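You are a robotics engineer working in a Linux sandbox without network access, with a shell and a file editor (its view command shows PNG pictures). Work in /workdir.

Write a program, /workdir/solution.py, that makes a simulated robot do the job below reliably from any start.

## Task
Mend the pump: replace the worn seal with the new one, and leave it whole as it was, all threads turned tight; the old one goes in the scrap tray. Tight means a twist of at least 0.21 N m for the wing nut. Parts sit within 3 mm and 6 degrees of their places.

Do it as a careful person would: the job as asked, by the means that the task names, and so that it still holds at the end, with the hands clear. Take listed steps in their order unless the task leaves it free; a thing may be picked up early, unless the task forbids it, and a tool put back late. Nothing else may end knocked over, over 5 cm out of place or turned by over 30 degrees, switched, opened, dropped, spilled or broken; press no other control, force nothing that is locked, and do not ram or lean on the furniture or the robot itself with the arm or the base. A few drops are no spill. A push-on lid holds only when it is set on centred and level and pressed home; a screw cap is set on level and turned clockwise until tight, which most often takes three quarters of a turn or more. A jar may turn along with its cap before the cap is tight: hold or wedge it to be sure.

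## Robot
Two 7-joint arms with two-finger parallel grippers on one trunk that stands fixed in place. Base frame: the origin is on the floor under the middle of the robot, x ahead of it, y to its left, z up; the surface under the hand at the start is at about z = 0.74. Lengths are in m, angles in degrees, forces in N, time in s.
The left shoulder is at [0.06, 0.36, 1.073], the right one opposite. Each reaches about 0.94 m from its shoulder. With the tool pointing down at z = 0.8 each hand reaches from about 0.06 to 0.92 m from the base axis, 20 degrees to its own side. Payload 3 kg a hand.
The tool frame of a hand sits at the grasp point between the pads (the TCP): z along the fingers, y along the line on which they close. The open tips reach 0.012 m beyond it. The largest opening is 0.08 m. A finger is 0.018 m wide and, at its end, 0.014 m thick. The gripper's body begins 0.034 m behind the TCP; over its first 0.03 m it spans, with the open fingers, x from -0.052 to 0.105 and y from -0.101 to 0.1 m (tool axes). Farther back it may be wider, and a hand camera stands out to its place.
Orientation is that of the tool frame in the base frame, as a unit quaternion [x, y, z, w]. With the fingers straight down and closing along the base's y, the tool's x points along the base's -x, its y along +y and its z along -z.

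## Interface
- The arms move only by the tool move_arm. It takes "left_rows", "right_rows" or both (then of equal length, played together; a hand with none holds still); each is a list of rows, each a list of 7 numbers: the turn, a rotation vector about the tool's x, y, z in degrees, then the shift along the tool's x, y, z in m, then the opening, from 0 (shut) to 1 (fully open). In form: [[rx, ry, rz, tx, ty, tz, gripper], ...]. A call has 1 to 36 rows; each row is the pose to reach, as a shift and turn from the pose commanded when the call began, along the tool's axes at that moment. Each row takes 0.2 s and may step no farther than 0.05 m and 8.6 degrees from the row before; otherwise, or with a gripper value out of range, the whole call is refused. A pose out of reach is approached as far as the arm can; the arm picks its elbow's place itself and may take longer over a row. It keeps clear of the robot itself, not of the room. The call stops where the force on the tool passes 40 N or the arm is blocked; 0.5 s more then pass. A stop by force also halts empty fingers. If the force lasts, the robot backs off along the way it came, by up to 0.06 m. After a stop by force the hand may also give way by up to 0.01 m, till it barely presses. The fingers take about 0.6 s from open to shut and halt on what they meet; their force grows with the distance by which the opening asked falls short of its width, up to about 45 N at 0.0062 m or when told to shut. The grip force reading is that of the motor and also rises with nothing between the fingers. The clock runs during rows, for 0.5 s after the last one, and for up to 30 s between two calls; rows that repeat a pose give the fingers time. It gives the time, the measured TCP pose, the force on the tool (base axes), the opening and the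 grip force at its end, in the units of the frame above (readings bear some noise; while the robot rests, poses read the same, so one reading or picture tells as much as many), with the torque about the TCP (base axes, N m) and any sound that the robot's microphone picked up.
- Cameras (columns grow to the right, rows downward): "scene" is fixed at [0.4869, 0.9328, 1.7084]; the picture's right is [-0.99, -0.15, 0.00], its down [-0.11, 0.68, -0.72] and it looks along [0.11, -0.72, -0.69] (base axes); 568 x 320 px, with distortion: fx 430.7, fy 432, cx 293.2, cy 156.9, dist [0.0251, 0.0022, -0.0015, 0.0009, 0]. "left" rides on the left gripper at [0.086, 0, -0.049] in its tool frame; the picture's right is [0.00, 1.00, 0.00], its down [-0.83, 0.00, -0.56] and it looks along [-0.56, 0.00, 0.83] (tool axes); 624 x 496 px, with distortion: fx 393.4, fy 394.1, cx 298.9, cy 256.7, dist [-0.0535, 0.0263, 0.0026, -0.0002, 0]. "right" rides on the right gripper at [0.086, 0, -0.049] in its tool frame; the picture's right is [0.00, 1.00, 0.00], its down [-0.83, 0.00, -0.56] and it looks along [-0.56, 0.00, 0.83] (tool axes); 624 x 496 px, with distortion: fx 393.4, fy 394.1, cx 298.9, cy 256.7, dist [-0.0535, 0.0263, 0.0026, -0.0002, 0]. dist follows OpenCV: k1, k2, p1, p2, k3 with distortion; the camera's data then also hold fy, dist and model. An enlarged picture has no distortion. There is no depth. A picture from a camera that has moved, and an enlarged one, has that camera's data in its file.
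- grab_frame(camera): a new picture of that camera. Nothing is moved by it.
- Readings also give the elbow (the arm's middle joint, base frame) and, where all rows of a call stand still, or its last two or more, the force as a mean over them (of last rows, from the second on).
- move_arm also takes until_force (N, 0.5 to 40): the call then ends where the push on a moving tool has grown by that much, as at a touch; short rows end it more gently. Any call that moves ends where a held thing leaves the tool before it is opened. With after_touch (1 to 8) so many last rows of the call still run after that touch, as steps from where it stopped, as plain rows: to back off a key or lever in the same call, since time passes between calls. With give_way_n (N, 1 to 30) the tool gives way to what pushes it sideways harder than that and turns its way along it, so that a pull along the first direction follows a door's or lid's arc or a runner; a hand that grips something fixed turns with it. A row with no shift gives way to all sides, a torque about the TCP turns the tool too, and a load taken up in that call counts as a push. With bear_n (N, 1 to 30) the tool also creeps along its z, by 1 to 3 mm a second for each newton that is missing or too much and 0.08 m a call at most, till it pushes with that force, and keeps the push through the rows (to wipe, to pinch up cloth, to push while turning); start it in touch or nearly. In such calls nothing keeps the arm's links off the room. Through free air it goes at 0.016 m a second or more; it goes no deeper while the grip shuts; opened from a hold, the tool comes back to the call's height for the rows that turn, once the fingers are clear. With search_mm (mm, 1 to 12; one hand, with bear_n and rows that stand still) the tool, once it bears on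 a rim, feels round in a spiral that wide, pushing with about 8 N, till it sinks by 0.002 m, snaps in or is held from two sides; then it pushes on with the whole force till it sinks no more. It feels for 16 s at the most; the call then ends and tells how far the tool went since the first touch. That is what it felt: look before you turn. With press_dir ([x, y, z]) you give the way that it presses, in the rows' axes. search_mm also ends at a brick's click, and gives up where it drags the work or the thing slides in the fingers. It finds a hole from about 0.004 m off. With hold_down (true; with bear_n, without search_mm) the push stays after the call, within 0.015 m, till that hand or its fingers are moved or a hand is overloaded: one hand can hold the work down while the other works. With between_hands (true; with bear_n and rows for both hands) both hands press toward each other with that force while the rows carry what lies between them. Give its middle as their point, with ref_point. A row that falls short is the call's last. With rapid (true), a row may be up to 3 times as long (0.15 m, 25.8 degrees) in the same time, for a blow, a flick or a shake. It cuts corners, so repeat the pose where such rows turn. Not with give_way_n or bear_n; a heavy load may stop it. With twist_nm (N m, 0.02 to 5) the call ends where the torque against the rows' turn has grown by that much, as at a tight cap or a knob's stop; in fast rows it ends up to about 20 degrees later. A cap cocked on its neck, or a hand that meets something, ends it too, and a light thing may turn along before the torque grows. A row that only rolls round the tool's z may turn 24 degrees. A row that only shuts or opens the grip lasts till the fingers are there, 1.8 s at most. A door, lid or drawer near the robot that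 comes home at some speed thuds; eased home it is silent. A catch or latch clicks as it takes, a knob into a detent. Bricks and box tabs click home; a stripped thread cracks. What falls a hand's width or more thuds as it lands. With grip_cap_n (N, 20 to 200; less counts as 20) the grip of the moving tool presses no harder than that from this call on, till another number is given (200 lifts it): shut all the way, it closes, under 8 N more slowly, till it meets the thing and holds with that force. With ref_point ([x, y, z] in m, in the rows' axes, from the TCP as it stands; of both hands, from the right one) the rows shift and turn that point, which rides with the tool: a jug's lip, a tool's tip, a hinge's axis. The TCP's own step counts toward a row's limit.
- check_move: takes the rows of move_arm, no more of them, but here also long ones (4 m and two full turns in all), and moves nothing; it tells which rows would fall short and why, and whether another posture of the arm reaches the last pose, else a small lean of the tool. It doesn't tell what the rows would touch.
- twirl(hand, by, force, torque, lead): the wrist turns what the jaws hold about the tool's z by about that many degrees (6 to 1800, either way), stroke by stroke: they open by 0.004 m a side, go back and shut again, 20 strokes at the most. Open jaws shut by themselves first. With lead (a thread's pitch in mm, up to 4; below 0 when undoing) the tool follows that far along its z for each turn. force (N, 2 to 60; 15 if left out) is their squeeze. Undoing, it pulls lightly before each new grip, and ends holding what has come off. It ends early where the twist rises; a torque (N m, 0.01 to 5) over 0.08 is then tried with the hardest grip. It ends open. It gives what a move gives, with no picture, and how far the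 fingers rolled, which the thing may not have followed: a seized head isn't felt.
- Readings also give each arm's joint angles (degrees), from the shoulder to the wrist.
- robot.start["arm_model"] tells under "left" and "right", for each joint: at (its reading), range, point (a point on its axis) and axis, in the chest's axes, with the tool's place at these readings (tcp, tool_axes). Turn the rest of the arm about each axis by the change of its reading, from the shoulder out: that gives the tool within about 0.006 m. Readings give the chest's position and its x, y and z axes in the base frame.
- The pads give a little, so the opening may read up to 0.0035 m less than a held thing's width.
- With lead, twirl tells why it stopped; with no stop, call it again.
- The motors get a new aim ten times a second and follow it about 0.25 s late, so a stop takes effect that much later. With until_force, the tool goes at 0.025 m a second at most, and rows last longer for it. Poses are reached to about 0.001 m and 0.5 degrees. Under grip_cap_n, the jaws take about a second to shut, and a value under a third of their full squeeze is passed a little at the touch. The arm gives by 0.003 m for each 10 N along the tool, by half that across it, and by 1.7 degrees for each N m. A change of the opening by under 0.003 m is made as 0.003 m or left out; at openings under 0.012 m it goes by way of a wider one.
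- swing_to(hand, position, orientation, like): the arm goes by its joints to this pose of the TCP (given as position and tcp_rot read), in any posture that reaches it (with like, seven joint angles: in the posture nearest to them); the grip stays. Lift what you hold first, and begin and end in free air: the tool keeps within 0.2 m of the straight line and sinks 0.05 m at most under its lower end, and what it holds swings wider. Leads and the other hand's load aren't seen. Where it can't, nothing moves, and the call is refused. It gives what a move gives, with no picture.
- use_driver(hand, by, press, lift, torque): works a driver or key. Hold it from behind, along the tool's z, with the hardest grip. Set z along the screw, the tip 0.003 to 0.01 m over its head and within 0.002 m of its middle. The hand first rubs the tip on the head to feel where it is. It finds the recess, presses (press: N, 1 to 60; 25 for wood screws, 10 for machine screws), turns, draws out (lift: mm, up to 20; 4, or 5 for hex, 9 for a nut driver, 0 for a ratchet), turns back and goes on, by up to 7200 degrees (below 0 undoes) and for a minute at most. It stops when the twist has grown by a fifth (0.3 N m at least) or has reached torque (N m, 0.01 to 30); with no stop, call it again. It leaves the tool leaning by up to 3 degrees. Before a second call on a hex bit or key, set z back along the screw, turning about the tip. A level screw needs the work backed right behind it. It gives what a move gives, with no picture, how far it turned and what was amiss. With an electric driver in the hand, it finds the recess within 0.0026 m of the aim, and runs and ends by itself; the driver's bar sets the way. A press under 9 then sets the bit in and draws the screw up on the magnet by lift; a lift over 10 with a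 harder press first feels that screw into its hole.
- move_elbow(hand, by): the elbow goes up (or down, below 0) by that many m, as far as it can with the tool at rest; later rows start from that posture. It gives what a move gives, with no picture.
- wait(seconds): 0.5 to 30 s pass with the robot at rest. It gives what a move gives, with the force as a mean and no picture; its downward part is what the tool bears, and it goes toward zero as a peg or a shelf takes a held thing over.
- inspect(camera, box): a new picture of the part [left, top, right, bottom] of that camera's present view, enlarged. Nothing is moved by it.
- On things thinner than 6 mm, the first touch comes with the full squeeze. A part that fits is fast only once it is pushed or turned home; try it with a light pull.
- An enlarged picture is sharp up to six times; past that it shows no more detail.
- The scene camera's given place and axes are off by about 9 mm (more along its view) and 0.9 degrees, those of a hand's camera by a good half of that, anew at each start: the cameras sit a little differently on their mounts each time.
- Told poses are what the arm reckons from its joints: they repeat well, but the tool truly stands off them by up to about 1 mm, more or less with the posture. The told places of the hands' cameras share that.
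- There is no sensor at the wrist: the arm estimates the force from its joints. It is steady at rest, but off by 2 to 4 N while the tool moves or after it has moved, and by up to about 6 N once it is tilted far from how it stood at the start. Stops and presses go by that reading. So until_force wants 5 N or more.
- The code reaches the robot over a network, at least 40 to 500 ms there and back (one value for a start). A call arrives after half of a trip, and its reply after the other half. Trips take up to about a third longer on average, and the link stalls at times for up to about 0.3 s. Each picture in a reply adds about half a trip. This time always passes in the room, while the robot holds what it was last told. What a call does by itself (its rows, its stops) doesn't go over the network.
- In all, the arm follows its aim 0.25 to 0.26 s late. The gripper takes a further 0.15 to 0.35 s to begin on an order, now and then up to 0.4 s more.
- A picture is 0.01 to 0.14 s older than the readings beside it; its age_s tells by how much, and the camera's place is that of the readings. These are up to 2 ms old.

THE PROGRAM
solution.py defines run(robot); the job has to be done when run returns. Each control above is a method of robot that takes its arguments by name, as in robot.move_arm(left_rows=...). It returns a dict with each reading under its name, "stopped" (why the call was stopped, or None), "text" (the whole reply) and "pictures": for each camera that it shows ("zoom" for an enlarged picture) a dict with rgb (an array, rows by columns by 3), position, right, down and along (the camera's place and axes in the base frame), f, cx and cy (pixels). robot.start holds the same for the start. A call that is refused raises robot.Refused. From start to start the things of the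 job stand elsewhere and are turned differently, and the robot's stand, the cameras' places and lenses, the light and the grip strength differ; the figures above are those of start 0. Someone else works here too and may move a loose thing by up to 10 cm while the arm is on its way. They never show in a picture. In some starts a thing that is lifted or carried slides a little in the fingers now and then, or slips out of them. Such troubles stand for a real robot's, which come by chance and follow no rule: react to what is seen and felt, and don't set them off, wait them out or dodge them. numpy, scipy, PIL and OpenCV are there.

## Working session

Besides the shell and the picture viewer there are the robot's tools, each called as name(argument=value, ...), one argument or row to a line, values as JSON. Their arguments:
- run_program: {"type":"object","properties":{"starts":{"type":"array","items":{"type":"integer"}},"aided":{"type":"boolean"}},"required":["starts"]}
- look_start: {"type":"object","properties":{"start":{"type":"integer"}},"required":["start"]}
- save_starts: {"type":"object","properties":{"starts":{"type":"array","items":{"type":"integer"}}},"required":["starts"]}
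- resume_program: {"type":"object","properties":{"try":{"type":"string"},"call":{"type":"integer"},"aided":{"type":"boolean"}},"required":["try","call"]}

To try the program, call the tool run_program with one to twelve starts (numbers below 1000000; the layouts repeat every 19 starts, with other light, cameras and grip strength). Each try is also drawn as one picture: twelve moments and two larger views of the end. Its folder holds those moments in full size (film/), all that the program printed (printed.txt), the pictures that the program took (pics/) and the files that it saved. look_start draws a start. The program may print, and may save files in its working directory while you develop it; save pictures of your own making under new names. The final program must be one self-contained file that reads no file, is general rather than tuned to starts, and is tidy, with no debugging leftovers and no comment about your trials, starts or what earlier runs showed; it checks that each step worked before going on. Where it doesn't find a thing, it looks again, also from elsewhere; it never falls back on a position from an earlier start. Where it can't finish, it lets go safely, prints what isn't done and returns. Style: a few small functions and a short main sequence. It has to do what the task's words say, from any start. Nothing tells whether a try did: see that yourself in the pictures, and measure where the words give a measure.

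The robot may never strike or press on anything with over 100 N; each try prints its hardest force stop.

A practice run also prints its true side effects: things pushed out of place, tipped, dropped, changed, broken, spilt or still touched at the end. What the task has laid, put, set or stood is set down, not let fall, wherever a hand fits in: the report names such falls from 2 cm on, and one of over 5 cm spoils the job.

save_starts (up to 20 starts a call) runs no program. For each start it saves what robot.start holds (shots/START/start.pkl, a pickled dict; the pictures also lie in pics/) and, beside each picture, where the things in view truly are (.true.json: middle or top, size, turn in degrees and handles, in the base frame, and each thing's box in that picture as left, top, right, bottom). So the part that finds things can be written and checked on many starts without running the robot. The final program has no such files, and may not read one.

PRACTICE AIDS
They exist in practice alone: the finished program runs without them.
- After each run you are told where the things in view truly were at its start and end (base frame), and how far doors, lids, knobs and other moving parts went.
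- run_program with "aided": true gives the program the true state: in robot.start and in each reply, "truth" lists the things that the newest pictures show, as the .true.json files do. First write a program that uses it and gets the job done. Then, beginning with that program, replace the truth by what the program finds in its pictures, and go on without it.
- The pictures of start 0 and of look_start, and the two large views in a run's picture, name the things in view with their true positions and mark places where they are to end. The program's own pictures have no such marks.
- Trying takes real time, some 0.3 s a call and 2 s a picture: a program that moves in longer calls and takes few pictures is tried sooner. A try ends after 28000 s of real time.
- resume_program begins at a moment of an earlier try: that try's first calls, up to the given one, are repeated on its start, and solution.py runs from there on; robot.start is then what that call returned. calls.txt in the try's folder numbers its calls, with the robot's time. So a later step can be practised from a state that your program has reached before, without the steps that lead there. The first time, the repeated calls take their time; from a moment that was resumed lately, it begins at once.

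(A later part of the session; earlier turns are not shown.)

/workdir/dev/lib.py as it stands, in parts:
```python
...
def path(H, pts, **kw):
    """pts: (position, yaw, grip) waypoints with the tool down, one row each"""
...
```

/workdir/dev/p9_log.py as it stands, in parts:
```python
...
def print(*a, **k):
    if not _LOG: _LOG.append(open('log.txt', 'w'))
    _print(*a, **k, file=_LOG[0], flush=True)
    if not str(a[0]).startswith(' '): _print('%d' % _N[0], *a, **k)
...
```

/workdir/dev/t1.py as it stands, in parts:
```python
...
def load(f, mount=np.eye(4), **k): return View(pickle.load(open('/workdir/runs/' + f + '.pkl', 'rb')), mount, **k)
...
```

View /workdir/runs/037_start4/film.png

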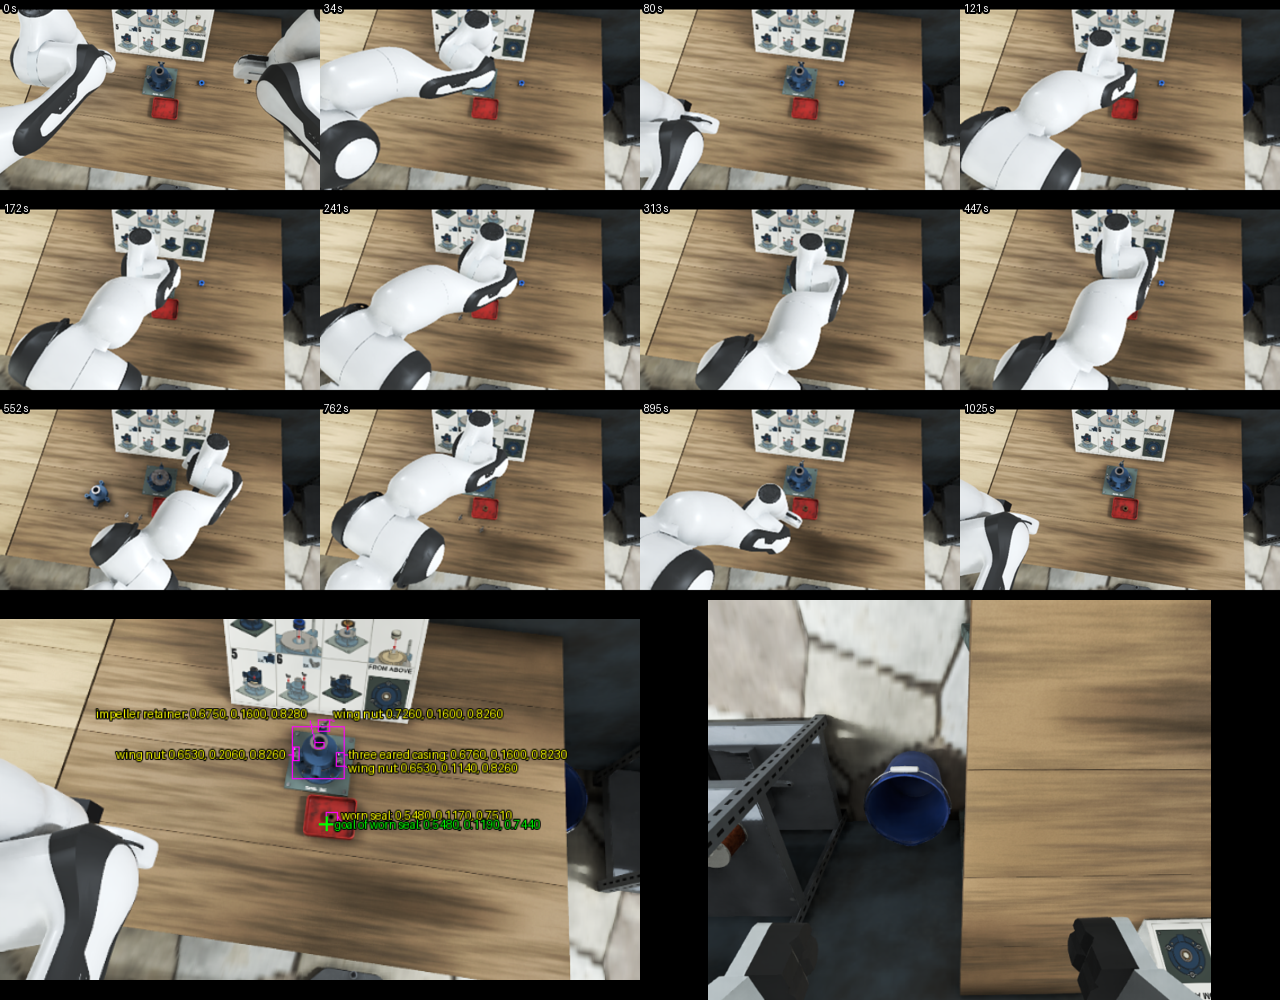

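```bash
cd /workdir; sed -n '261,330p' runs/037_start4/log.txt | cut -c1-170; echo; grep -n "tighten" runs/037_start{4,1,0}/log.txt | grep -B1 "let_go<tighten" | grep -v "^--" | grep " tighten<" | cut -c1-190
```

```text
  285 668s l comes_along<screw_on n9 [0.7267 0.16   0.8372] [   0.    -0.3 -179.8] F [6.1, -2.5, -10.5] Tz 0.01 gap 0.0109  
  286 673s l run_down<screw_on n15 [0.7254 0.1598 0.8382] [-0.1  0.   0. ] F [0.5, -2.5, 0.5] Tz -0.05 gap 0.0109  
  287 675s l run_down<screw_on n8 [0.7265 0.16   0.8376] [   0.1   -0.2 -180.5] F [1.8, 1.7, -0.7] Tz -0.03 gap 0.0109  
  288 680s l run_down<screw_on n15 [0.7254 0.1598 0.8366] [-0.1  0.1  0. ] F [-0.1, -2.8, 0.1] Tz 0.13 gap 0.0109  
  289 682s l run_down<screw_on n8 [0.7266 0.1599 0.8359] [   0.1   -0.2 -180.3] F [4.5, -1.8, -0.9] Tz -0.03 gap 0.0109  
  290 686s l run_down<screw_on n15 [0.7253 0.1598 0.8365] [0.1 0.  0.2] F [-0.3, -1.6, 0.3] Tz -0.06 gap 0.0109  
  291 689s l run_down<screw_on n8 [0.7267 0.16   0.8359] [   0.1   -0.2 -180.3] F [5.4, -0.6, 0.3] Tz 0.15 gap 0.0109  
  292 693s l run_down<screw_on n15 [0.7259 0.1601 0.8356] [0.2 0.1 0.2] F [1.1, -0.6, 0.0] Tz -0.02 gap 0.0109  
  293 696s l run_down<screw_on n8 [0.7261 0.1601 0.8351] [   0.1   -0.  -180.3] F [0.3, -0.8, 0.9] Tz 0.04 gap 0.0109  
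  294 700s l run_down<screw_on n15 [0.7255 0.1603 0.8361] [0.  0.  0.1] F [0.5, -1.1, -0.5] Tz -0.01 gap 0.0109  
  295 702s l run_down<screw_on n8 [0.7264 0.1601 0.8353] [   0.1   -0.2 -180.5] F [3.5, -1.8, -1.2] Tz 0.01 gap 0.0109  
  296 707s l run_down<screw_on n15 [0.7255 0.1601 0.8348] [0.1 0.1 0. ] F [1.0, 0.5, -0.4] Tz 0.03 gap 0.0109  
  297 709s l run_down<screw_on n8 [0.7266 0.1599 0.8342] [  -0.    -0.1 -180.3] F [3.1, -0.3, -1.3] Tz 0.16 gap 0.0109  
  298 714s l run_down<screw_on n15 [0.7255 0.1599 0.8343] [-0.2 -0.1  0. ] F [-0.2, -2.0, -1.1] Tz 0.04 gap 0.0109  
  299 716s l run_down<screw_on n8 [0.7267 0.1599 0.8338] [  -0.    -0.3 -180.3] F [1.8, -0.8, -0.6] Tz -0.07 gap 0.0109  
  300 720s l run_down<screw_on n15 [0.7256 0.16   0.834 ] [-0.2  0.1  0. ] F [-1.5, -1.7, -1.1] Tz -0.14 gap 0.0109  
  301 724s l run_down<screw_on n8 [0.7263 0.1598 0.8333] [  -0.    -0.2 -180.3] F [3.7, -0.8, -0.5] Tz -0.13 gap 0.0109  
  302 728s l run_down<screw_on n15 [0.7253 0.16   0.8337] [-0.1  0.1 -0.1] F [-0.5, -2.0, -1.6] Tz 0.12 gap 0.0109  
  303 730s l run_down<screw_on n8 [0.7267 0.16   0.833 ] [   0.2   -0.1 -180.3] F [3.3, 0.9, -0.5] Tz -0.04 gap 0.0109  
  304 735s l run_down<screw_on n15 [0.7255 0.1599 0.8331] [0.2 0.2 0.2] F [1.9, -1.8, 0.2] Tz -0.18 gap 0.0109  
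  305 738s l run_down<screw_on n8 [0.7268 0.16   0.8325] [   0.1   -0.  -180.2] F [1.8, -0.8, -0.7] Tz -0.04 gap 0.0109  
  306 743s l run_down<screw_on n15 [0.7262 0.16   0.8324] [0.1 0.  0.1] F [0.2, 0.1, -0.8] Tz -0.05 gap 0.0109  
  307 745s l run_down<screw_on n8 [0.7261 0.16   0.8319] [   0.3   -0.2 -180. ] F [0.0, -0.2, 0.1] Tz -0.08 gap 0.0109  
  308 750s l run_down<screw_on n15 [0.726 0.16  0.832] [-0.2  0.1  0.1] F [2.0, -2.6, -0.7] Tz 0.05 gap 0.0109  
  309 751s l run_down<screw_on n8 [0.726  0.1602 0.832 ] [  0.2   0.2 -45.8] F [0.1, -1.8, -1.0] Tz 0.17 gap 0.0125  stopped in row 3 (left hand): the torque grew by the 
  310 753s l grip<let_go n2 [0.726  0.1602 0.832 ] [  0.2   0.2 -45.8] F [0.1, -0.4, -1.0] Tz 0.09 gap 0.0183  
  311 754s l let_go<leave n3 [0.7263 0.1603 0.882 ] [  0.2   0.2 -45.8] F [-1.0, -0.9, -1.2] Tz -0.07 gap 0.0183  
    312 spot wing nut 3 span 0.004 agree 0.42 [0.7258 0.1603 0.8177] yaw 157.2 tilt 0 moved [0.1 0.2 0. ] TRUE [0.726, 0.16, 0.826] yaw -24.0 tilt 0
  313 756s l settle<tighten n5 [0.7259 0.1604 0.8592] [  0.1  -0.  -22.8] F [0.6, -0.8, -0.5] Tz 0.05 gap 0.0183  
  314 swing err [ 0.1 -0.   0. ] 
  315 759s l lower<tighten n8 [0.7257 0.1603 0.8392] [  0.1  -0.  -23. ] F [-0.1, -0.9, 0.6] Tz -0.03 gap 0.0183  
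  316 760s l grip<tighten n2 [0.7257 0.1603 0.8392] [  0.1  -0.  -23. ] F [-0.6, -1.3, 0.6] Tz -0.04 gap 0.0051  
  317 761s l tighten<screw_on n2 [0.7257 0.1603 0.8392] [  0.1  -0.  -27.5] F [-0.2, -1.8, -0.7] Tz 0.05 gap 0.0055  
  318 762s l tighten<screw_on n2 [0.7256 0.1603 0.8392] [  0.2  -0.1 -32.7] F [-0.2, -0.7, 0.7] Tz 0.12 gap 0.0055  
  319 763s l tighten<screw_on n2 [0.7257 0.1603 0.8392] [  0.2  -0.1 -37. ] F [-0.1, 0.0, 1.6] Tz 0.39 gap 0.0055  
  320 764s l tighten<screw_on n2 [0.7257 0.1603 0.8392] [  0.3  -0.2 -41.8] F [-0.7, -2.3, -0.3] Tz 0.6 gap 0.0055  
  321 765s l tighten<screw_on n2 [0.7257 0.1603 0.8392] [  0.2  -0.2 -46.8] F [0.0, -0.4, 0.6] Tz 0.61 gap 0.0055  
  322 766s l tighten<screw_on n2 [0.7257 0.1603 0.8393] [  0.1  -0.  -51.4] F [2.1, -1.4, 0.8] Tz 0.69 gap 0.0059  
  323 767s l grip<let_go n2 [0.7257 0.1603 0.8393] [  0.1  -0.1 -52.8] F [1.6, -0.8, 0.2] Tz -0.01 gap 0.0168  
  324 768s l let_go<tighten n3 [0.7256 0.16   0.8891] [  0.1  -0.1 -52.8] F [-0.9, -1.5, -0.7] Tz -0.03 gap 0.0168  
    325 spot wing nut 3 span 0.004 agree 0.47 [0.7259 0.1602 0.8177] yaw -38.3 tilt 0 moved [0.2 0.1 0. ] TRUE [0.726, 0.16, 0.826] yaw -39.0 tilt 0
  326 772s l travel<take n11 [0.4544 0.1207 0.8038] [ -0.1   0.  -20.4] F [-0.3, -2.0, -0.9] Tz 0.06 gap 0.0168  
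    327 spot wing nut 2 span 0.008 agree 0.57 [0.4543 0.1208 0.7397] yaw -20.3 tilt 0 moved [-0.3 -0.   0. ] TRUE [0.455, 0.121, 0.748] yaw 160.0 tilt 0
  328 774s l settle<take n2 [0.454  0.1209 0.7752] [ -0.1   0.  -20.4] F [-0.2, -1.0, 0.2] Tz -0.07 gap 0.0168  
  329 swing err [-0.3  0.1 -0.5] 
  330 777s l lower<take n9 [0.4543 0.1209 0.7539] [ -0.1   0.  -20.4] F [1.1, -0.5, 0.3] Tz 0.04 gap 0.0168  
  331 778s l grip<take n2 [0.4543 0.121  0.7538] [ -0.1   0.  -20.4] F [1.1, -0.6, 0.3] Tz 0.05 gap 0.0109  
  332 780s l pick<fetch n3 [0.4541 0.1208 0.7788] [ -0.1   0.  -20.4] F [-1.0, -1.7, -1.6] Tz -0.22 gap 0.0109  
  333 784s l travel<bring n18 [0.6533 0.1143 0.8512] [ 0.  0. 65.] F [-0.8, -1.5, -0.3] Tz -0.12 gap 0.0109  
  334 785s l settle<bring n2 [0.6533 0.1143 0.8514] [-0.1 -0.1 65. ] F [-0.8, -1.4, -0.1] Tz -0.13 gap 0.0109  
  335 swing err [ 0.1  0.5 -0.4] 
  336 788s l lower<screw_on n6 [0.6531 0.1131 0.838 ] [-0.1 -0.1 65. ] F [0.3, -4.2, 0.4] Tz 0.02 gap 0.0109  
  337 790s l comes_along<screw_on n9 [0.6537 0.1145 0.8375] [   0.2   -0.  -114.5] F [3.6, 0.6, -10.1] Tz 0.08 gap 0.0109  
  338 794s l run_down<screw_on n15 [0.6536 0.1138 0.8374] [-0.1  0.1 65.1] F [-1.5, -1.6, 0.7] Tz -0.01 gap 0.0109  
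  339 796s l run_down<screw_on n8 [0.6536 0.1138 0.8369] [   0.2   -0.  -115.2] F [-0.3, -1.8, 0.8] Tz -0.03 gap 0.0109  
  340 801s l run_down<screw_on n15 [0.6533 0.1136 0.8368] [ 0.   0.  65.3] F [1.3, -1.1, -0.3] Tz -0.03 gap 0.0109  
  341 803s l run_down<screw_on n8 [0.6535 0.1139 0.8363] [   0.1   -0.1 -115.2] F [-0.9, -1.5, -0.5] Tz 0.05 gap 0.0109  
  342 808s l run_down<screw_on n15 [0.6534 0.1134 0.8361] [ 0.2 -0.  65.3] F [1.2, -1.6, -1.3] Tz 0.04 gap 0.0109  
  343 810s l run_down<screw_on n8 [0.6536 0.1143 0.8356] [  -0.1    0.1 -114.7] F [2.9, -0.6, -1.2] Tz -0.03 gap 0.0109  
  344 815s l run_down<screw_on n15 [0.6537 0.114  0.836 ] [-0.1  0.1 65. ] F [0.3, -1.6, -1.8] Tz 0.07 gap 0.0109  
  345 817s l run_down<screw_on n8 [0.6531 0.1134 0.8358] [   0.1   -0.1 -115.1] F [-0.7, -0.8, 0.3] Tz 0.01 gap 0.0109  
  346 822s l run_down<screw_on n15 [0.6533 0.1138 0.8354] [ 0.3  0.  65.3] F [0.8, -0.7, -0.1] Tz 0.15 gap 0.0109  
  347 824s l run_down<screw_on n8 [0.6535 0.114  0.8347] [   0.     0.  -115.2] F [-1.5, -1.2, -0.3] Tz -0.02 gap 0.0109  
  348 828s l run_down<screw_on n15 [0.6534 0.1138 0.8346] [ 0.   0.  65.3] F [-1.6, -0.4, 0.2] Tz 0.08 gap 0.0109  
  349 831s l run_down<screw_on n8 [0.6537 0.1138 0.8341] [   0.1    0.1 -115. ] F [-1.3, -2.0, -0.4] Tz 0.01 gap 0.0109  
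  350 835s l run_down<screw_on n15 [0.6534 0.1138 0.8349] [-0.3 -0.  65. ] F [2.0, -1.5, -2.3] Tz -0.1 gap 0.0109  
  351 838s l run_down<screw_on n8 [0.6534 0.1137 0.8345] [   0.2   -0.1 -115.3] F [-1.5, -0.8, -1.1] Tz 0.04 gap 0.0109  
  352 842s l run_down<screw_on n15 [0.6535 0.1136 0.8336] [-0.1 -0.1 64.9] F [-0.3, -1.9, -0.1] Tz -0.03 gap 0.0109  
  353 845s l run_down<screw_on n8 [0.6536 0.1139 0.8328] [   0.2   -0.  -114.8] F [0.0, -2.8, -0.5] Tz 0.02 gap 0.0109  
  354 850s l run_down<screw_on n15 [0.6531 0.1133 0.8343] [-0.3 -0.  65. ] F [1.2, -2.3, 0.7] Tz -0.04 gap 0.0109  

runs/037_start4/log.txt:298:  322 766s l tighten<screw_on n2 [0.7257 0.1603 0.8393] [  0.1  -0.  -51.4] F [2.1, -1.4, 0.8] Tz 0.69 gap 0.0059  
runs/037_start4/log.txt:351:  375 887s l tighten<screw_on n2 [0.6536 0.1139 0.8402] [-0.2 -0.  16.2] F [-0.7, -1.1, 3.0] Tz 0.68 gap 0.0043  
runs/037_start4/log.txt:408:  432 1016s l tighten<screw_on n2 [0.654  0.2067 0.8406] [-0.3 -0.  10.7] F [3.2, -3.2, 1.2] Tz 0.78 gap 0.0074  
runs/037_start1/log.txt:293:  295 751s l tighten<screw_on n2 [0.8257 0.1599 0.8391] [ -0.2  -0.1 -58.8] F [-1.6, 0.6, 2.8] Tz 0.69 gap 0.0058  
runs/037_start1/log.txt:346:  348 879s l tighten<screw_on n2 [0.7532 0.1137 0.8389] [ 0.1 -0.1 14. ] F [-0.9, 1.7, 1.3] Tz 0.69 gap 0.0054  
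runs/037_start1/log.txt:399:  401 1007s l tighten<screw_on n2 [0.7539 0.2065 0.8402] [-0.3 -0.1 22.7] F [3.5, 0.5, 2.7] Tz 0.66 gap 0.0048  
runs/037_start0/log.txt:398:  462 1114s l tighten<screw_on n2 [0.7263 0.1598 0.8409] [  0.1  -0.1 -25.4] F [0.0, -2.8, 3.5] Tz 0.71 gap 0.0023  
runs/037_start0/log.txt:446:  510 1244s l tighten<screw_on n2 [0.6545 0.1143 0.8408] [ 0.1  0.1 37. ] F [-0.2, 1.9, 3.5] Tz 0.66 gap 0.002  
runs/037_start0/log.txt:505:  573 1402s l tighten<screw_on n2 [0.6537 0.2064 0.8404] [-0.2 -0.1 47.3] F [-1.3, -0.7, 5.2] Tz 0.66 gap 0.0023  
```

```bash
cd /workdir; awk '$1>=210 && $1<=224 || $1>=258 && $1<=275' runs/037_start9/log.txt | cut -c1-190; echo; awk '$1>=352 && $1<=412' runs/037_start0/log.txt | cut -c1-190
```

```text
  210 581s l lift<prise_off n7 [0.6257 0.1099 0.8453] [  0.1  -0.1 -20. ] F [0.5, 2.6, -3.2] Tz 0.03 gap 0.0181  
  211 585s l prise_off<remove n13 [0.6257 0.1093 0.8456] [  0.1  -0.1 -20. ] F [-0.4, 0.6, -0.9] Tz -0.05 gap 0.0179  
  212 586s l lift<prise_off n6 [0.6256 0.1097 0.8644] [  0.1  -0.  -20. ] F [-1.3, 1.6, -0.1] Tz 0.09 gap 0.0179  
    213 spot worn seal span 0.004 agree 0.66 [0.6248 0.1097 0.7889] yaw 3.5 tilt 0 moved [-0.3 -0.   0. ] TRUE [0.625, 0.11, 0.796] yaw -101.0 tilt 0
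  214 591s l travel<set_down n17 [0.3681 0.1884 0.7839] [  3.5   9.4 -20.1] F [-0.1, 2.5, 0.1] Tz 0.11 gap 0.0179  
  215 593s l lower<set_down n8 [0.369  0.1882 0.7661] [  3.4   9.3 -20.1] F [0.5, 2.5, 0.7] Tz 0.08 gap 0.0179  
  216 595s l grip<let_go n2 [0.3684 0.1885 0.7659] [  3.5   9.3 -20.1] F [0.7, 1.9, 0.4] Tz 0.05 gap 0.029  
  217 596s l let_go<set_down n3 [0.3773 0.1855 0.8152] [  3.5   9.3 -20.1] F [-0.5, 2.7, 0.4] Tz 0.19 gap 0.029  
  217 hunt impeller from [0.3655 0.1895 0.7399] yaw 0.2 tilt 0
  218 599s l travel<lookout n11 [0.3468 0.3778 1.0628] [0.1 0.2 0. ] F [0.1, 2.8, 1.1] Tz 0.04 gap 0.08  
    220 scan impeller span 0.12 tiles 1: 0.66 [0.3649 0.1902 0.7399] yaw 0.4 tilt 0;
  221 604s l travel<lookout n14 [0.3526 0.1467 0.9296] [-0.1  0.2 75. ] F [0.1, 2.4, 0.5] Tz -0.07 gap 0.08  
    222 confirm impeller [0.3645 0.1902 0.74  ] yaw -2.7 tilt 1 [0.61 0.53] TRUE [0.364, 0.19, 0.749] yaw -93.0 tilt 0
  223 609s l travel<take n17 [0.6248 0.1095 0.8556] [ -0.1   0.2 -20.1] F [0.4, 2.4, 0.6] Tz 0.02 gap 0.033  
    224 spot worn seal span 0.008 agree 0.70 [0.6251 0.1101 0.7889] yaw 2.8 tilt 0 moved [0.2 0.4 0. ] TRUE [0.625, 0.11, 0.796] yaw -101.0 tilt 0
  258 669s l lower<slide_on n19 [0.6249 0.1099 0.8055] [ -0.   -0.1 -20.1] F [-0.9, 3.0, 3.6] Tz 0.01 gap 0.023  
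  259 671s l grip<let_go n2 [0.6249 0.11   0.8044] [  0.    0.  -20.1] F [-0.1, 1.5, 0.0] Tz 0.11 gap 0.0341  
  260 672s l let_go<leave n3 [0.6252 0.1101 0.8544] [ -0.   -0.1 -20.1] F [-0.1, 3.1, 0.5] Tz -0.09 gap 0.0341  
    261 spot new seal span 0.004 agree 0.80 [0.625  0.1098 0.7889] yaw 3.3 tilt 0 moved [-0.1  0.1  0. ] TRUE [0.625, 0.11, 0.796] yaw -67.0 tilt 0
  262 676s l travel<take n10 [0.372  0.1869 0.8125] [  3.7   9.3 -22.5] F [-0.1, 2.8, 1.6] Tz 0.02 gap 0.0291  
    263 spot impeller span 0.008 agree 0.61 [0.3644 0.1897 0.7399] yaw -0.5 tilt 0 moved [-0.1 -0.5  0. ] TRUE [0.364, 0.19, 0.749] yaw -93.0 tilt 0
  264 678s l settle<take n2 [0.3679 0.1889 0.7848] [  3.4   9.4 -20.2] F [0.0, 2.0, 0.6] Tz 0.06 gap 0.0291  
  265 swing err [-0.2  0.4  0.4] 
  266 681s l lower<take n9 [0.3643 0.1904 0.7627] [  3.4   9.4 -20.2] F [0.1, 1.1, 0.4] Tz 0.16 gap 0.0291  
  267 682s l grip<take n2 [0.3643 0.1903 0.7627] [  3.4   9.4 -20.2] F [0.2, 1.3, 0.4] Tz 0.18 gap 0.0179  
  268 684s l pick<fetch n3 [0.3689 0.1882 0.7876] [  3.4   9.4 -20.2] F [0.2, 2.2, 0.1] Tz -0.07 gap 0.0179  
  269 685s l travel<set_down n4 [0.3654 0.1897 0.7805] [  3.4   9.4 -20.2] F [0.5, 2.5, -0.7] Tz 0.09 gap 0.0179  
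  270 687s l lower<set_down n8 [0.365  0.19   0.7629] [  3.4   9.4 -20.2] F [0.2, 3.2, 1.0] Tz 0.14 gap 0.0179  
  271 689s l grip<let_go n2 [0.3648 0.1902 0.7618] [  3.3   9.4 -20. ] F [0.1, 2.1, 0.7] Tz 0.13 gap 0.029  
  272 690s l let_go<set_down n3 [0.3725 0.1868 0.8114] [  3.3   9.4 -20. ] F [0.1, 2.7, -0.7] Tz -0.03 gap 0.029  
    273 spot impeller span 0.008 agree 0.59 [0.3653 0.1898 0.7399] yaw -3.2 tilt 0 moved [ 0.3 -0.2  0. ] TRUE [0.365, 0.19, 0.749] yaw -93.0 tilt 0
  274 693s l travel<take n4 [0.3731 0.1865 0.812 ] [  3.7   9.2 -23. ] F [0.0, 2.7, 2.3] Tz 0.05 gap 0.029  
    275 spot impeller span 0.008 agree 0.60 [0.3654 0.19   0.7399] yaw -0.4 tilt 0 moved [0.1 0.2 0. ] TRUE [0.365, 0.19, 0.749] yaw -93.0 tilt 0

  352 854s l press_on<persist n2 [0.6757 0.1599 0.8358] [ -0.1  -0.3 -20.1] F [-10.6, 3.2, 23.2] Tz 0.24 gap 0.0164 snap 
  353 856s l comes_along<press_on n2 [0.6756 0.1599 0.8358] [  0.    0.1 -20.1] F [4.2, -2.3, -8.2] Tz 0.25 gap 0.0164  
  354 857s l press_on<persist n2 [0.6755 0.1599 0.8358] [ -0.1   0.  -20.1] F [-0.7, -0.4, -0.1] Tz 0.23 gap 0.0164  
  355 858s l grip<let_go n2 [0.6755 0.1599 0.8358] [ -0.1  -0.1 -20.2] F [0.0, -0.7, 0.4] Tz 0.2 gap 0.0277  
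  356 860s l let_go<leave n3 [0.675  0.1596 0.8863] [ -0.1  -0.1 -20.2] F [0.3, 0.7, 0.4] Tz 0.13 gap 0.0277  
    357 spot retainer span 0.004 agree 0.79 [0.6752 0.1596 0.8218] yaw -2.8 tilt 0 moved [ 0.  -0.2  0. ] TRUE [0.675, 0.16, 0.828] yaw -85.0 tilt 0
  358 864s l travel<take n10 [0.5751 0.4    0.8399] [  0.    0.1 -22.1] F [-0.1, -0.6, -0.3] Tz 0.04 gap 0.0445  
    359 spot casing span 0.008 agree 0.65 [0.5751 0.4002 0.7398] yaw -2.2 tilt 0 moved [-0.1  0.5  0. ] TRUE [0.576, 0.4, 0.771] yaw -92.0 tilt 0
  360 867s l settle<take n2 [0.5748 0.4002 0.812 ] [  0.    0.1 -22.1] F [-0.5, -0.8, 1.5] Tz 0.1 gap 0.0445  
  361 swing err [-0.3  0.   0.2] 
  362 870s l lower<take n9 [0.5748 0.4001 0.7898] [  0.    0.1 -22.1] F [-0.6, -0.4, 0.7] Tz 0.16 gap 0.0445  
  363 872s l grip<take n2 [0.5747 0.3999 0.79  ] [  0.    0.  -22.1] F [-1.7, -1.8, 6.4] Tz 0.14 gap 0.0324  
  364 874s l pick<fetch n3 [0.5751 0.4002 0.8149] [  0.    0.2 -22.1] F [0.5, 0.2, -7.0] Tz 0.1 gap 0.0324  
  365 878s l travel<bring n17 [0.6753 0.1596 0.8908] [ -0.1   0.1 -20.3] F [-1.1, 0.0, -6.1] Tz 0.2 gap 0.0324  
  366 879s l settle<bring n2 [0.6752 0.1597 0.8908] [ -0.1   0.1 -20.3] F [-1.1, 0.0, -6.2] Tz 0.19 gap 0.0324  
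  367 swing err [ 0.  -0.1  0. ] 
  368 883s l lower<slide_on n18 [0.6752 0.1601 0.8764] [  0.2   0.1 -19.9] F [-1.0, 0.4, -4.5] Tz 0.22 gap 0.0324  stopped in row 8 (left hand): the force on the tool changed by as much as w
  369 884s l lower<slide_on n13 [0.6753 0.1599 0.8759] [  0.3  -0.3 -19.5] F [-0.7, 0.9, -4.3] Tz 0.4 gap 0.0324  stopped in row 4 (left hand): the force on the tool changed by as much as wa
  370 889s l travel<set_down n17 [0.577  0.4002 0.8066] [ -0.3   0.5 -20.5] F [1.3, 0.5, -6.2] Tz 0.15 gap 0.0324  
  371 891s l lower<set_down n8 [0.5772 0.4003 0.79  ] [ -0.1  -0.1 -20.5] F [0.3, -1.3, 0.3] Tz 0.07 gap 0.0324  
  372 894s l grip<let_go n2 [0.5767 0.4004 0.7901] [ -0.1   0.  -20.5] F [-0.2, -1.0, 0.7] Tz 0.02 gap 0.0445  
  373 895s l let_go<set_down n3 [0.5777 0.4004 0.8381] [ -0.2   0.3 -20.5] F [1.5, 1.2, 2.0] Tz 0.15 gap 0.0445  
    374 spot casing span 0.008 agree 0.65 [0.577  0.3999 0.7398] yaw -2.5 tilt 0 moved [-0.3 -0.3  0. ] TRUE [0.578, 0.4, 0.771] yaw -92.0 tilt 0
  374 hunt casing from [0.577  0.3999 0.7398] yaw -2.5 tilt 0
  375 899s l travel<lookout n8 [0.5054 0.4018 0.9892] [-0.5  0.3 -0.7] F [-0.5, -0.1, 0.0] Tz 0.14 gap 0.08  
    377 scan casing span 0.12 tiles 1: 0.75 [0.5773 0.4    0.7398] yaw -2.5 tilt 0;
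  378 905s l travel<lookout n14 [0.5685 0.3578 0.9292] [-0.4  0.3 74.1] F [-1.6, -0.4, 0.1] Tz 0.08 gap 0.08  
    379 confirm casing [0.5769 0.3999 0.74  ] yaw -2.5 tilt 0 [0.74 0.79] TRUE [0.578, 0.4, 0.771] yaw -92.0 tilt 0
  380 911s l travel<take n17 [0.5793 0.4    0.8385] [ -0.2   0.  -23.3] F [0.5, 0.6, 1.8] Tz 0.19 gap 0.0441  
    381 spot casing span 0.008 agree 0.65 [0.5771 0.4001 0.7398] yaw -2.5 tilt 0 moved [0.2 0.2 0. ] TRUE [0.578, 0.4, 0.771] yaw -92.0 tilt 0
  382 914s l settle<take n2 [0.5794 0.4007 0.8106] [ -0.2   0.  -23.2] F [-0.3, -0.8, -0.2] Tz 0.2 gap 0.0441  
  383 swing err [-0.   0.3 -0. ] 
  384 918s l lower<take n9 [0.5769 0.4006 0.7901] [ -0.2   0.  -22.7] F [0.2, 0.0, 0.6] Tz 0.15 gap 0.0441  
  385 920s l grip<take n2 [0.5769 0.3997 0.79  ] [  0.    0.  -22.6] F [-2.8, 0.2, 2.0] Tz 0.1 gap 0.0324  
  386 921s l pick<fetch n3 [0.5766 0.3999 0.8144] [  0.    0.  -22.6] F [-0.3, -1.4, -6.1] Tz 0.13 gap 0.0324  
  387 926s l travel<bring n17 [0.675 0.16  0.891] [  0.1  -0.2 -19.9] F [0.1, 0.8, -6.9] Tz 0.1 gap 0.0324  
  388 927s l settle<bring n2 [0.675  0.1598 0.8908] [  0.1  -0.2 -19.9] F [-0.3, 0.6, -6.6] Tz 0.09 gap 0.0324  
  389 swing err [-0.2 -0.  -0.1] 
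  390 930s l lower<slide_on n18 [0.6759 0.1599 0.8781] [  0.2  -0.3 -19.8] F [-0.1, 0.2, -5.0] Tz 0.12 gap 0.0324  stopped in row 8 (left hand): the force on the tool changed by as much as w
  391 932s l lower<slide_on n14 [0.6755 0.1593 0.8784] [  0.1  -0.5 -19.8] F [0.5, 0.8, -5.1] Tz 0.09 gap 0.0324  stopped in row 4 (left hand): the force on the tool changed by as much as wa
  392 937s l travel<set_down n17 [0.5749 0.401  0.8068] [ -0.    0.5 -20.3] F [1.2, 0.2, -5.0] Tz 0.27 gap 0.0324  
  393 939s l lower<set_down n8 [0.5751 0.4012 0.7905] [  0.    0.1 -20.3] F [0.7, 0.8, -0.6] Tz 0.25 gap 0.0324  
  394 941s l grip<let_go n2 [0.575  0.4011 0.7905] [  0.    0.1 -20.3] F [0.1, 0.8, 0.7] Tz 0.29 gap 0.0445  
  395 942s l let_go<set_down n3 [0.5753 0.4004 0.8388] [ -0.1   0.6 -20.3] F [-0.6, -0.9, 0.5] Tz 0.28 gap 0.0445  
    396 spot casing span 0.008 agree 0.65 [0.5773 0.4001 0.7398] yaw -2.3 tilt 0 moved [ 2.3 -1.1  0. ] TRUE [0.578, 0.4, 0.771] yaw -92.0 tilt 0
  396 hunt casing from [0.5773 0.4001 0.7398] yaw -2.3 tilt 0
  397 946s l travel<lookout n8 [0.5047 0.4018 0.9899] [-0.5  0.3 -0.1] F [0.8, -0.2, 1.4] Tz 0.14 gap 0.08  
    399 scan casing span 0.12 tiles 1: 0.75 [0.5773 0.4006 0.7398] yaw -2.3 tilt 0;
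  400 952s l travel<lookout n14 [0.5674 0.3583 0.9293] [-0.2  0.3 74.8] F [-0.9, -0.7, 0.2] Tz 0.1 gap 0.08  
    401 confirm casing [0.5776 0.4005 0.7391] yaw -2.3 tilt 0 [0.75 0.79] TRUE [0.578, 0.4, 0.771] yaw -92.0 tilt 0
  402 958s l travel<take n17 [0.5781 0.4014 0.8392] [ -0.5   0.7 -22.5] F [0.6, -1.0, 1.4] Tz 0.2 gap 0.0441  
    403 spot casing span 0.008 agree 0.66 [0.5773 0.4004 0.7398] yaw -2.3 tilt 0 moved [-0.3 -0.1  0. ] TRUE [0.578, 0.4, 0.771] yaw -92.0 tilt 0
  404 961s l settle<take n2 [0.5773 0.4017 0.8112] [ -0.3   0.7 -22.5] F [-0.3, -0.3, 0.1] Tz 0.2 gap 0.0441  
  405 swing err [ 0.1 -0.4  0.7] 
  406 965s l lower<take n9 [0.5776 0.4006 0.7901] [  0.    0.  -22.4] F [0.3, 0.2, 1.5] Tz 0.26 gap 0.0441  
  407 967s l grip<take n2 [0.5773 0.4005 0.7903] [ -0.   -0.1 -22.4] F [-3.3, -0.7, 6.6] Tz 0.18 gap 0.0324  
  408 968s l pick<fetch n3 [0.5768 0.4003 0.8147] [  0.    0.  -22.4] F [-1.1, 0.5, -6.2] Tz 0.06 gap 0.0324  
  409 973s l travel<bring n17 [0.6753 0.1595 0.8908] [ -0.1   0.1 -20.1] F [-0.2, 0.1, -5.6] Tz 0.17 gap 0.0324  
  410 974s l settle<bring n2 [0.6752 0.1596 0.8908] [ -0.1   0.1 -20.1] F [-0.2, 0.0, -5.6] Tz 0.18 gap 0.0324  
  411 swing err [ 0.  -0.2  0. ] 
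  412 978s l lower<slide_on n18 [0.6754 0.1598 0.8751] [  0.3  -0.2 -19.1] F [-1.2, -1.3, -7.3] Tz 0.36 gap 0.0324  stopped in row 9 (left hand): the force on the tool changed by as much as 
```

```bash
cd /workdir; cat > dev/tape.py <<'E'
import pickle, numpy as np, cv2
from scipy.spatial.transform import Rotation
def read(run):
    out = []
    with open(f'/workdir/runs/{run}/log.pkl', 'rb') as f:
        try:
            while True: out.append(pickle.load(f))
        except EOFError: return out
def yaw(r, s='left'):
    R = Rotation.from_quat(r[s + '_tcp_rot']).as_matrix()
    return np.degrees(np.arctan2(-R[1, 0], -R[0, 0]))
E
cat > /tmp/a.py <<'E'
import sys; sys.path.insert(0,'/workdir/dev')
from tape import *
for run, rng in (('037_start0', range(446, 465)), ('037_start0', range(498, 513)), ('037_start4', range(306, 326))):
    t = read(run); print(run)
    for n in rng:
        name, k, r = t[n]
        if name != 'move_arm': continue
        p = np.array(r['left_position'])
        c = [x for x in r.get('truth') or [] if 'nut' in x['name'] and np.linalg.norm(np.array(x['centre'])[:2]-p[:2])<.01]
        print(n, p[2], round(yaw(r),1), 'Tz', r['left_wrist_torque'][2], 'gap', r['left_finger_gap'], r['left_finger_force'], [(x['centre'][2], x.get('yaw')) for x in c], r.get('heard') or '', (r['stopped'] or '')[:70])
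print(c, t[325][2]['truth'][:2])
E
python3 /tmp/a.py; grep -h "spot impeller" runs/037_start{0,1,4}/log.txt | cut -c1-170
```

```text
037_start0
446 0.834 -0.0 Tz 0.18 gap 0.0109 45.0 [(0.828, -180.0)]  
447 0.8335 -180.0 Tz 0.24 gap 0.0109 45.0 [(0.827, 0.0)]  
448 0.8326 0.1 Tz 0.24 gap 0.0109 44.6 [(0.827, 0.0)]  
449 0.8321 179.9 Tz 0.06 gap 0.0109 45.2 [(0.827, 180.0)]  
450 0.834 -0.1 Tz 0.17 gap 0.0109 44.4 [(0.827, 180.0)]  
451 0.8335 180.0 Tz 0.26 gap 0.0109 45.1 [(0.826, 1.0)]  
452 0.832 0.1 Tz 0.26 gap 0.0109 44.8 [(0.826, 1.0)]  
453 0.8321 -16.9 Tz 0.32 gap 0.0109 44.8 [(0.826, -16.0)]  stopped in row 3 (left hand): the torque grew by the amount asked; the
454 0.8321 -16.9 Tz 0.2 gap 0.016 0.1 [(0.826, -16.0)]  
455 0.8824 -16.9 Tz 0.08 gap 0.016 0.0 [(0.826, -16.0)]  
457 0.8599 -16.4 Tz 0.18 gap 0.016 0.1 [(0.826, -16.0)]  
459 0.8391 -16.4 Tz 0.23 gap 0.016 0.1 [(0.826, -16.0)]  
460 0.8409 -16.3 Tz 0.2 gap 0.002 45.1 [(0.826, -16.0)]  
461 0.8409 -20.6 Tz 0.54 gap 0.002 44.8 [(0.826, -20.0)]  
462 0.8409 -25.4 Tz 0.71 gap 0.0023 45.5 [(0.826, -24.0)]  
463 0.8408 -25.5 Tz 0.25 gap 0.016 0.0 [(0.826, -24.0)]  
464 0.89 -26.5 Tz 0.07 gap 0.016 0.0 [(0.826, -24.0)]  
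037_start0
498 0.8327 65.0 Tz 0.24 gap 0.0109 45.0 [(0.827, 65.0)]  
499 0.8322 -115.1 Tz 0.29 gap 0.0109 45.2 [(0.826, -114.0)]  
500 0.8324 65.0 Tz 0.18 gap 0.0109 44.9 [(0.826, -114.0)]  
501 0.8325 41.9 Tz 0.4 gap 0.0113 44.9 [(0.826, -133.0)]  stopped in row 3 (left hand): the torque grew by the amount asked; the
502 0.8325 41.4 Tz 0.09 gap 0.0172 0.0 [(0.826, -134.0)]  
503 0.8831 41.4 Tz 0.1 gap 0.0172 0.3 [(0.826, -134.0)]  
505 0.8591 45.2 Tz 0.14 gap 0.0172 0.1 [(0.826, -134.0)]  
507 0.8392 45.6 Tz 0.18 gap 0.0172 0.0 [(0.826, -134.0)]  
508 0.8408 45.9 Tz 0.19 gap 0.002 44.6 [(0.826, -134.0)]  
509 0.8408 41.7 Tz 0.51 gap 0.002 44.8 [(0.826, -137.0)]  
510 0.8408 37.0 Tz 0.66 gap 0.002 45.0 [(0.826, -142.0)]  
511 0.8396 35.7 Tz 0.16 gap 0.016 0.1 [(0.826, -142.0)]  
512 0.8897 35.7 Tz 0.14 gap 0.016 0.2 [(0.826, -142.0)]  
037_start4
306 0.8324 0.1 Tz -0.05 gap 0.0109 38.2 [(0.827, 180.0)]  
307 0.8319 180.0 Tz -0.08 gap 0.0109 37.9 [(0.826, 1.0)]  
308 0.832 0.1 Tz 0.05 gap 0.0109 37.8 [(0.826, 1.0)]  
309 0.832 -45.8 Tz 0.17 gap 0.0125 38.1 [(0.826, -24.0)]  stopped in row 3 (left hand): the torque grew by the amount asked; the
310 0.832 -45.8 Tz 0.09 gap 0.0183 0.0 [(0.826, -24.0)]  
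311 0.882 -45.8 Tz -0.07 gap 0.0183 0.0 [(0.826, -24.0)]  
313 0.8592 -22.8 Tz 0.05 gap 0.0183 0.1 [(0.826, -24.0)]  
315 0.8392 -23.0 Tz -0.03 gap 0.0183 0.0 [(0.826, -24.0)]  
316 0.8392 -23.0 Tz -0.04 gap 0.0051 38.0 [(0.826, -24.0)]  
317 0.8392 -27.5 Tz 0.05 gap 0.0055 38.4 [(0.826, -24.0)]  
318 0.8392 -32.7 Tz 0.12 gap 0.0055 38.1 [(0.826, -24.0)]  
319 0.8392 -37.0 Tz 0.39 gap 0.0055 37.9 [(0.826, -25.0)]  
320 0.8392 -41.8 Tz 0.6 gap 0.0055 38.1 [(0.826, -30.0)]  
321 0.8392 -46.8 Tz 0.61 gap 0.0055 37.9 [(0.826, -35.0)]  
322 0.8393 -51.4 Tz 0.69 gap 0.0059 38.3 [(0.826, -39.0)]  
323 0.8393 -52.8 Tz -0.01 gap 0.0168 0.0 [(0.826, -39.0)]  
324 0.8891 -52.8 Tz -0.03 gap 0.0168 0.1 [(0.826, -39.0)]  
[{'name': 'wing nut', 'centre': [0.726, 0.16, 0.826], 'size': [0.029, 0.012, 0.017], 'yaw': -39.0, 'tilt': 0, 'foot_top_z': [0.818, 0.835]}] [{'name': 'new seal', 'centre': [0.675, 0.159, 0.796], 'size': [0.024, 0.024, 0.014], 'yaw': 35.0, 'tilt': 0, 'foot_top_z': [0.789, 0.803]}, {'name': 'three eared casing', 'centre': [0.676, 0.16, 0.823], 'size': [0.108, 0.118, 0.062], 'yaw': -91.0, 'tilt': 0, 'foot_top_z': [0.792, 0.854]}]
    205 spot impeller span 0.008 agree 0.54 [0.6754 0.1597 0.8028] yaw -7.6 tilt 0 moved [ 0.2 -0.1  0. ] TRUE [0.675, 0.16, 0.812] yaw -90.0 tilt 0
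    219 spot impeller span 0.008 agree 0.63 [0.4154 0.2394 0.7398] yaw 2.5 tilt 0 moved [ 0.2 -0.3  0. ] TRUE [0.415, 0.24, 0.749] yaw -83.0 tilt 0
    267 spot impeller span 0.008 agree 0.61 [0.4154 0.2393 0.7398] yaw 3.6 tilt 0 moved [ 0.  -0.2  0. ] TRUE [0.415, 0.24, 0.749] yaw -83.0 tilt 0
    291 spot impeller span 0.008 agree 0.63 [0.4603 0.2259 0.7398] yaw 2.5 tilt 0 moved [ 0.3 -0.4  0. ] TRUE [0.46, 0.226, 0.749] yaw -88.0 tilt 0
    324 spot impeller span 0.008 agree 0.64 [0.5118 0.1952 0.7398] yaw 26.2 tilt 0 moved [ 0.5 -0.4  0. ] TRUE [0.511, 0.195, 0.749] yaw -64.0 tilt 0
    336 spot impeller span 0.004 agree 0.63 [0.6751 0.1598 0.8028] yaw -0.0 tilt 0 moved [-0.1 -0.   0. ] TRUE [0.675, 0.16, 0.812] yaw -90.0 tilt 0
    139 spot impeller span 0.008 agree 0.56 [0.7749 0.1603 0.8025] yaw -9.2 tilt 0 moved [0.4 0.6 0. ] TRUE [0.775, 0.16, 0.812] yaw -90.0 tilt 0
    152 spot impeller span 0.008 agree 0.60 [0.5352 0.0597 0.7395] yaw 9.4 tilt 0 moved [ 0.4 -0.   0. ] TRUE [0.535, 0.06, 0.749] yaw -81.0 tilt 0
    194 spot impeller span 0.008 agree 0.58 [0.5356 0.0598 0.7395] yaw 2.6 tilt 0 moved [0.5 0.  0. ] TRUE [0.535, 0.06, 0.749] yaw -81.0 tilt 0
    206 spot impeller span 0.004 agree 0.64 [0.7749 0.1596 0.8025] yaw 8.4 tilt 0 moved [ 0.4 -0.   0. ] TRUE [0.775, 0.16, 0.812] yaw -84.0 tilt 0
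    173 spot impeller span 0.008 agree 0.62 [0.6748 0.1598 0.8027] yaw -7.9 tilt 0 moved [ 0.1 -0.2  0. ] TRUE [0.675, 0.16, 0.812] yaw -90.0 tilt 0
    186 spot impeller span 0.008 agree 0.63 [0.4349 0.0392 0.7397] yaw 3.6 tilt 0 moved [ 0.2 -0.4  0. ] TRUE [0.435, 0.04, 0.749] yaw -82.0 tilt 0
    227 spot impeller span 0.008 agree 0.65 [0.4348 0.0394 0.7397] yaw 9.0 tilt 0 moved [-0.1  0.3  0. ] TRUE [0.435, 0.04, 0.749] yaw -82.0 tilt 0
    239 spot impeller span 0.004 agree 0.64 [0.6747 0.16   0.8027] yaw -0.2 tilt 0 moved [ 0. -0.  0.] TRUE [0.675, 0.16, 0.812] yaw -92.0 tilt 0
```

```bash
cd /workdir; cat > /tmp/a.py <<'E'
import sys; sys.path.insert(0,'/workdir/dev')
from tape import *
ims=[]
for run, ns in (('037_start4', (173,186,239)), ('037_start0', (219,291,324))):
    t = read(run)
    for n in ns:
        im = cv2.imdecode(t[n][2]['pictures']['zoom']['rgb'],1)[...,::-1]
        ims.append(cv2.resize(im,(620,493)))
cv2.imwrite('/tmp/m.png', np.vstack([np.hstack(ims[:3]), np.hstack(ims[3:])]))
E
python3 /tmp/a.py
```

```text
(no output)
```

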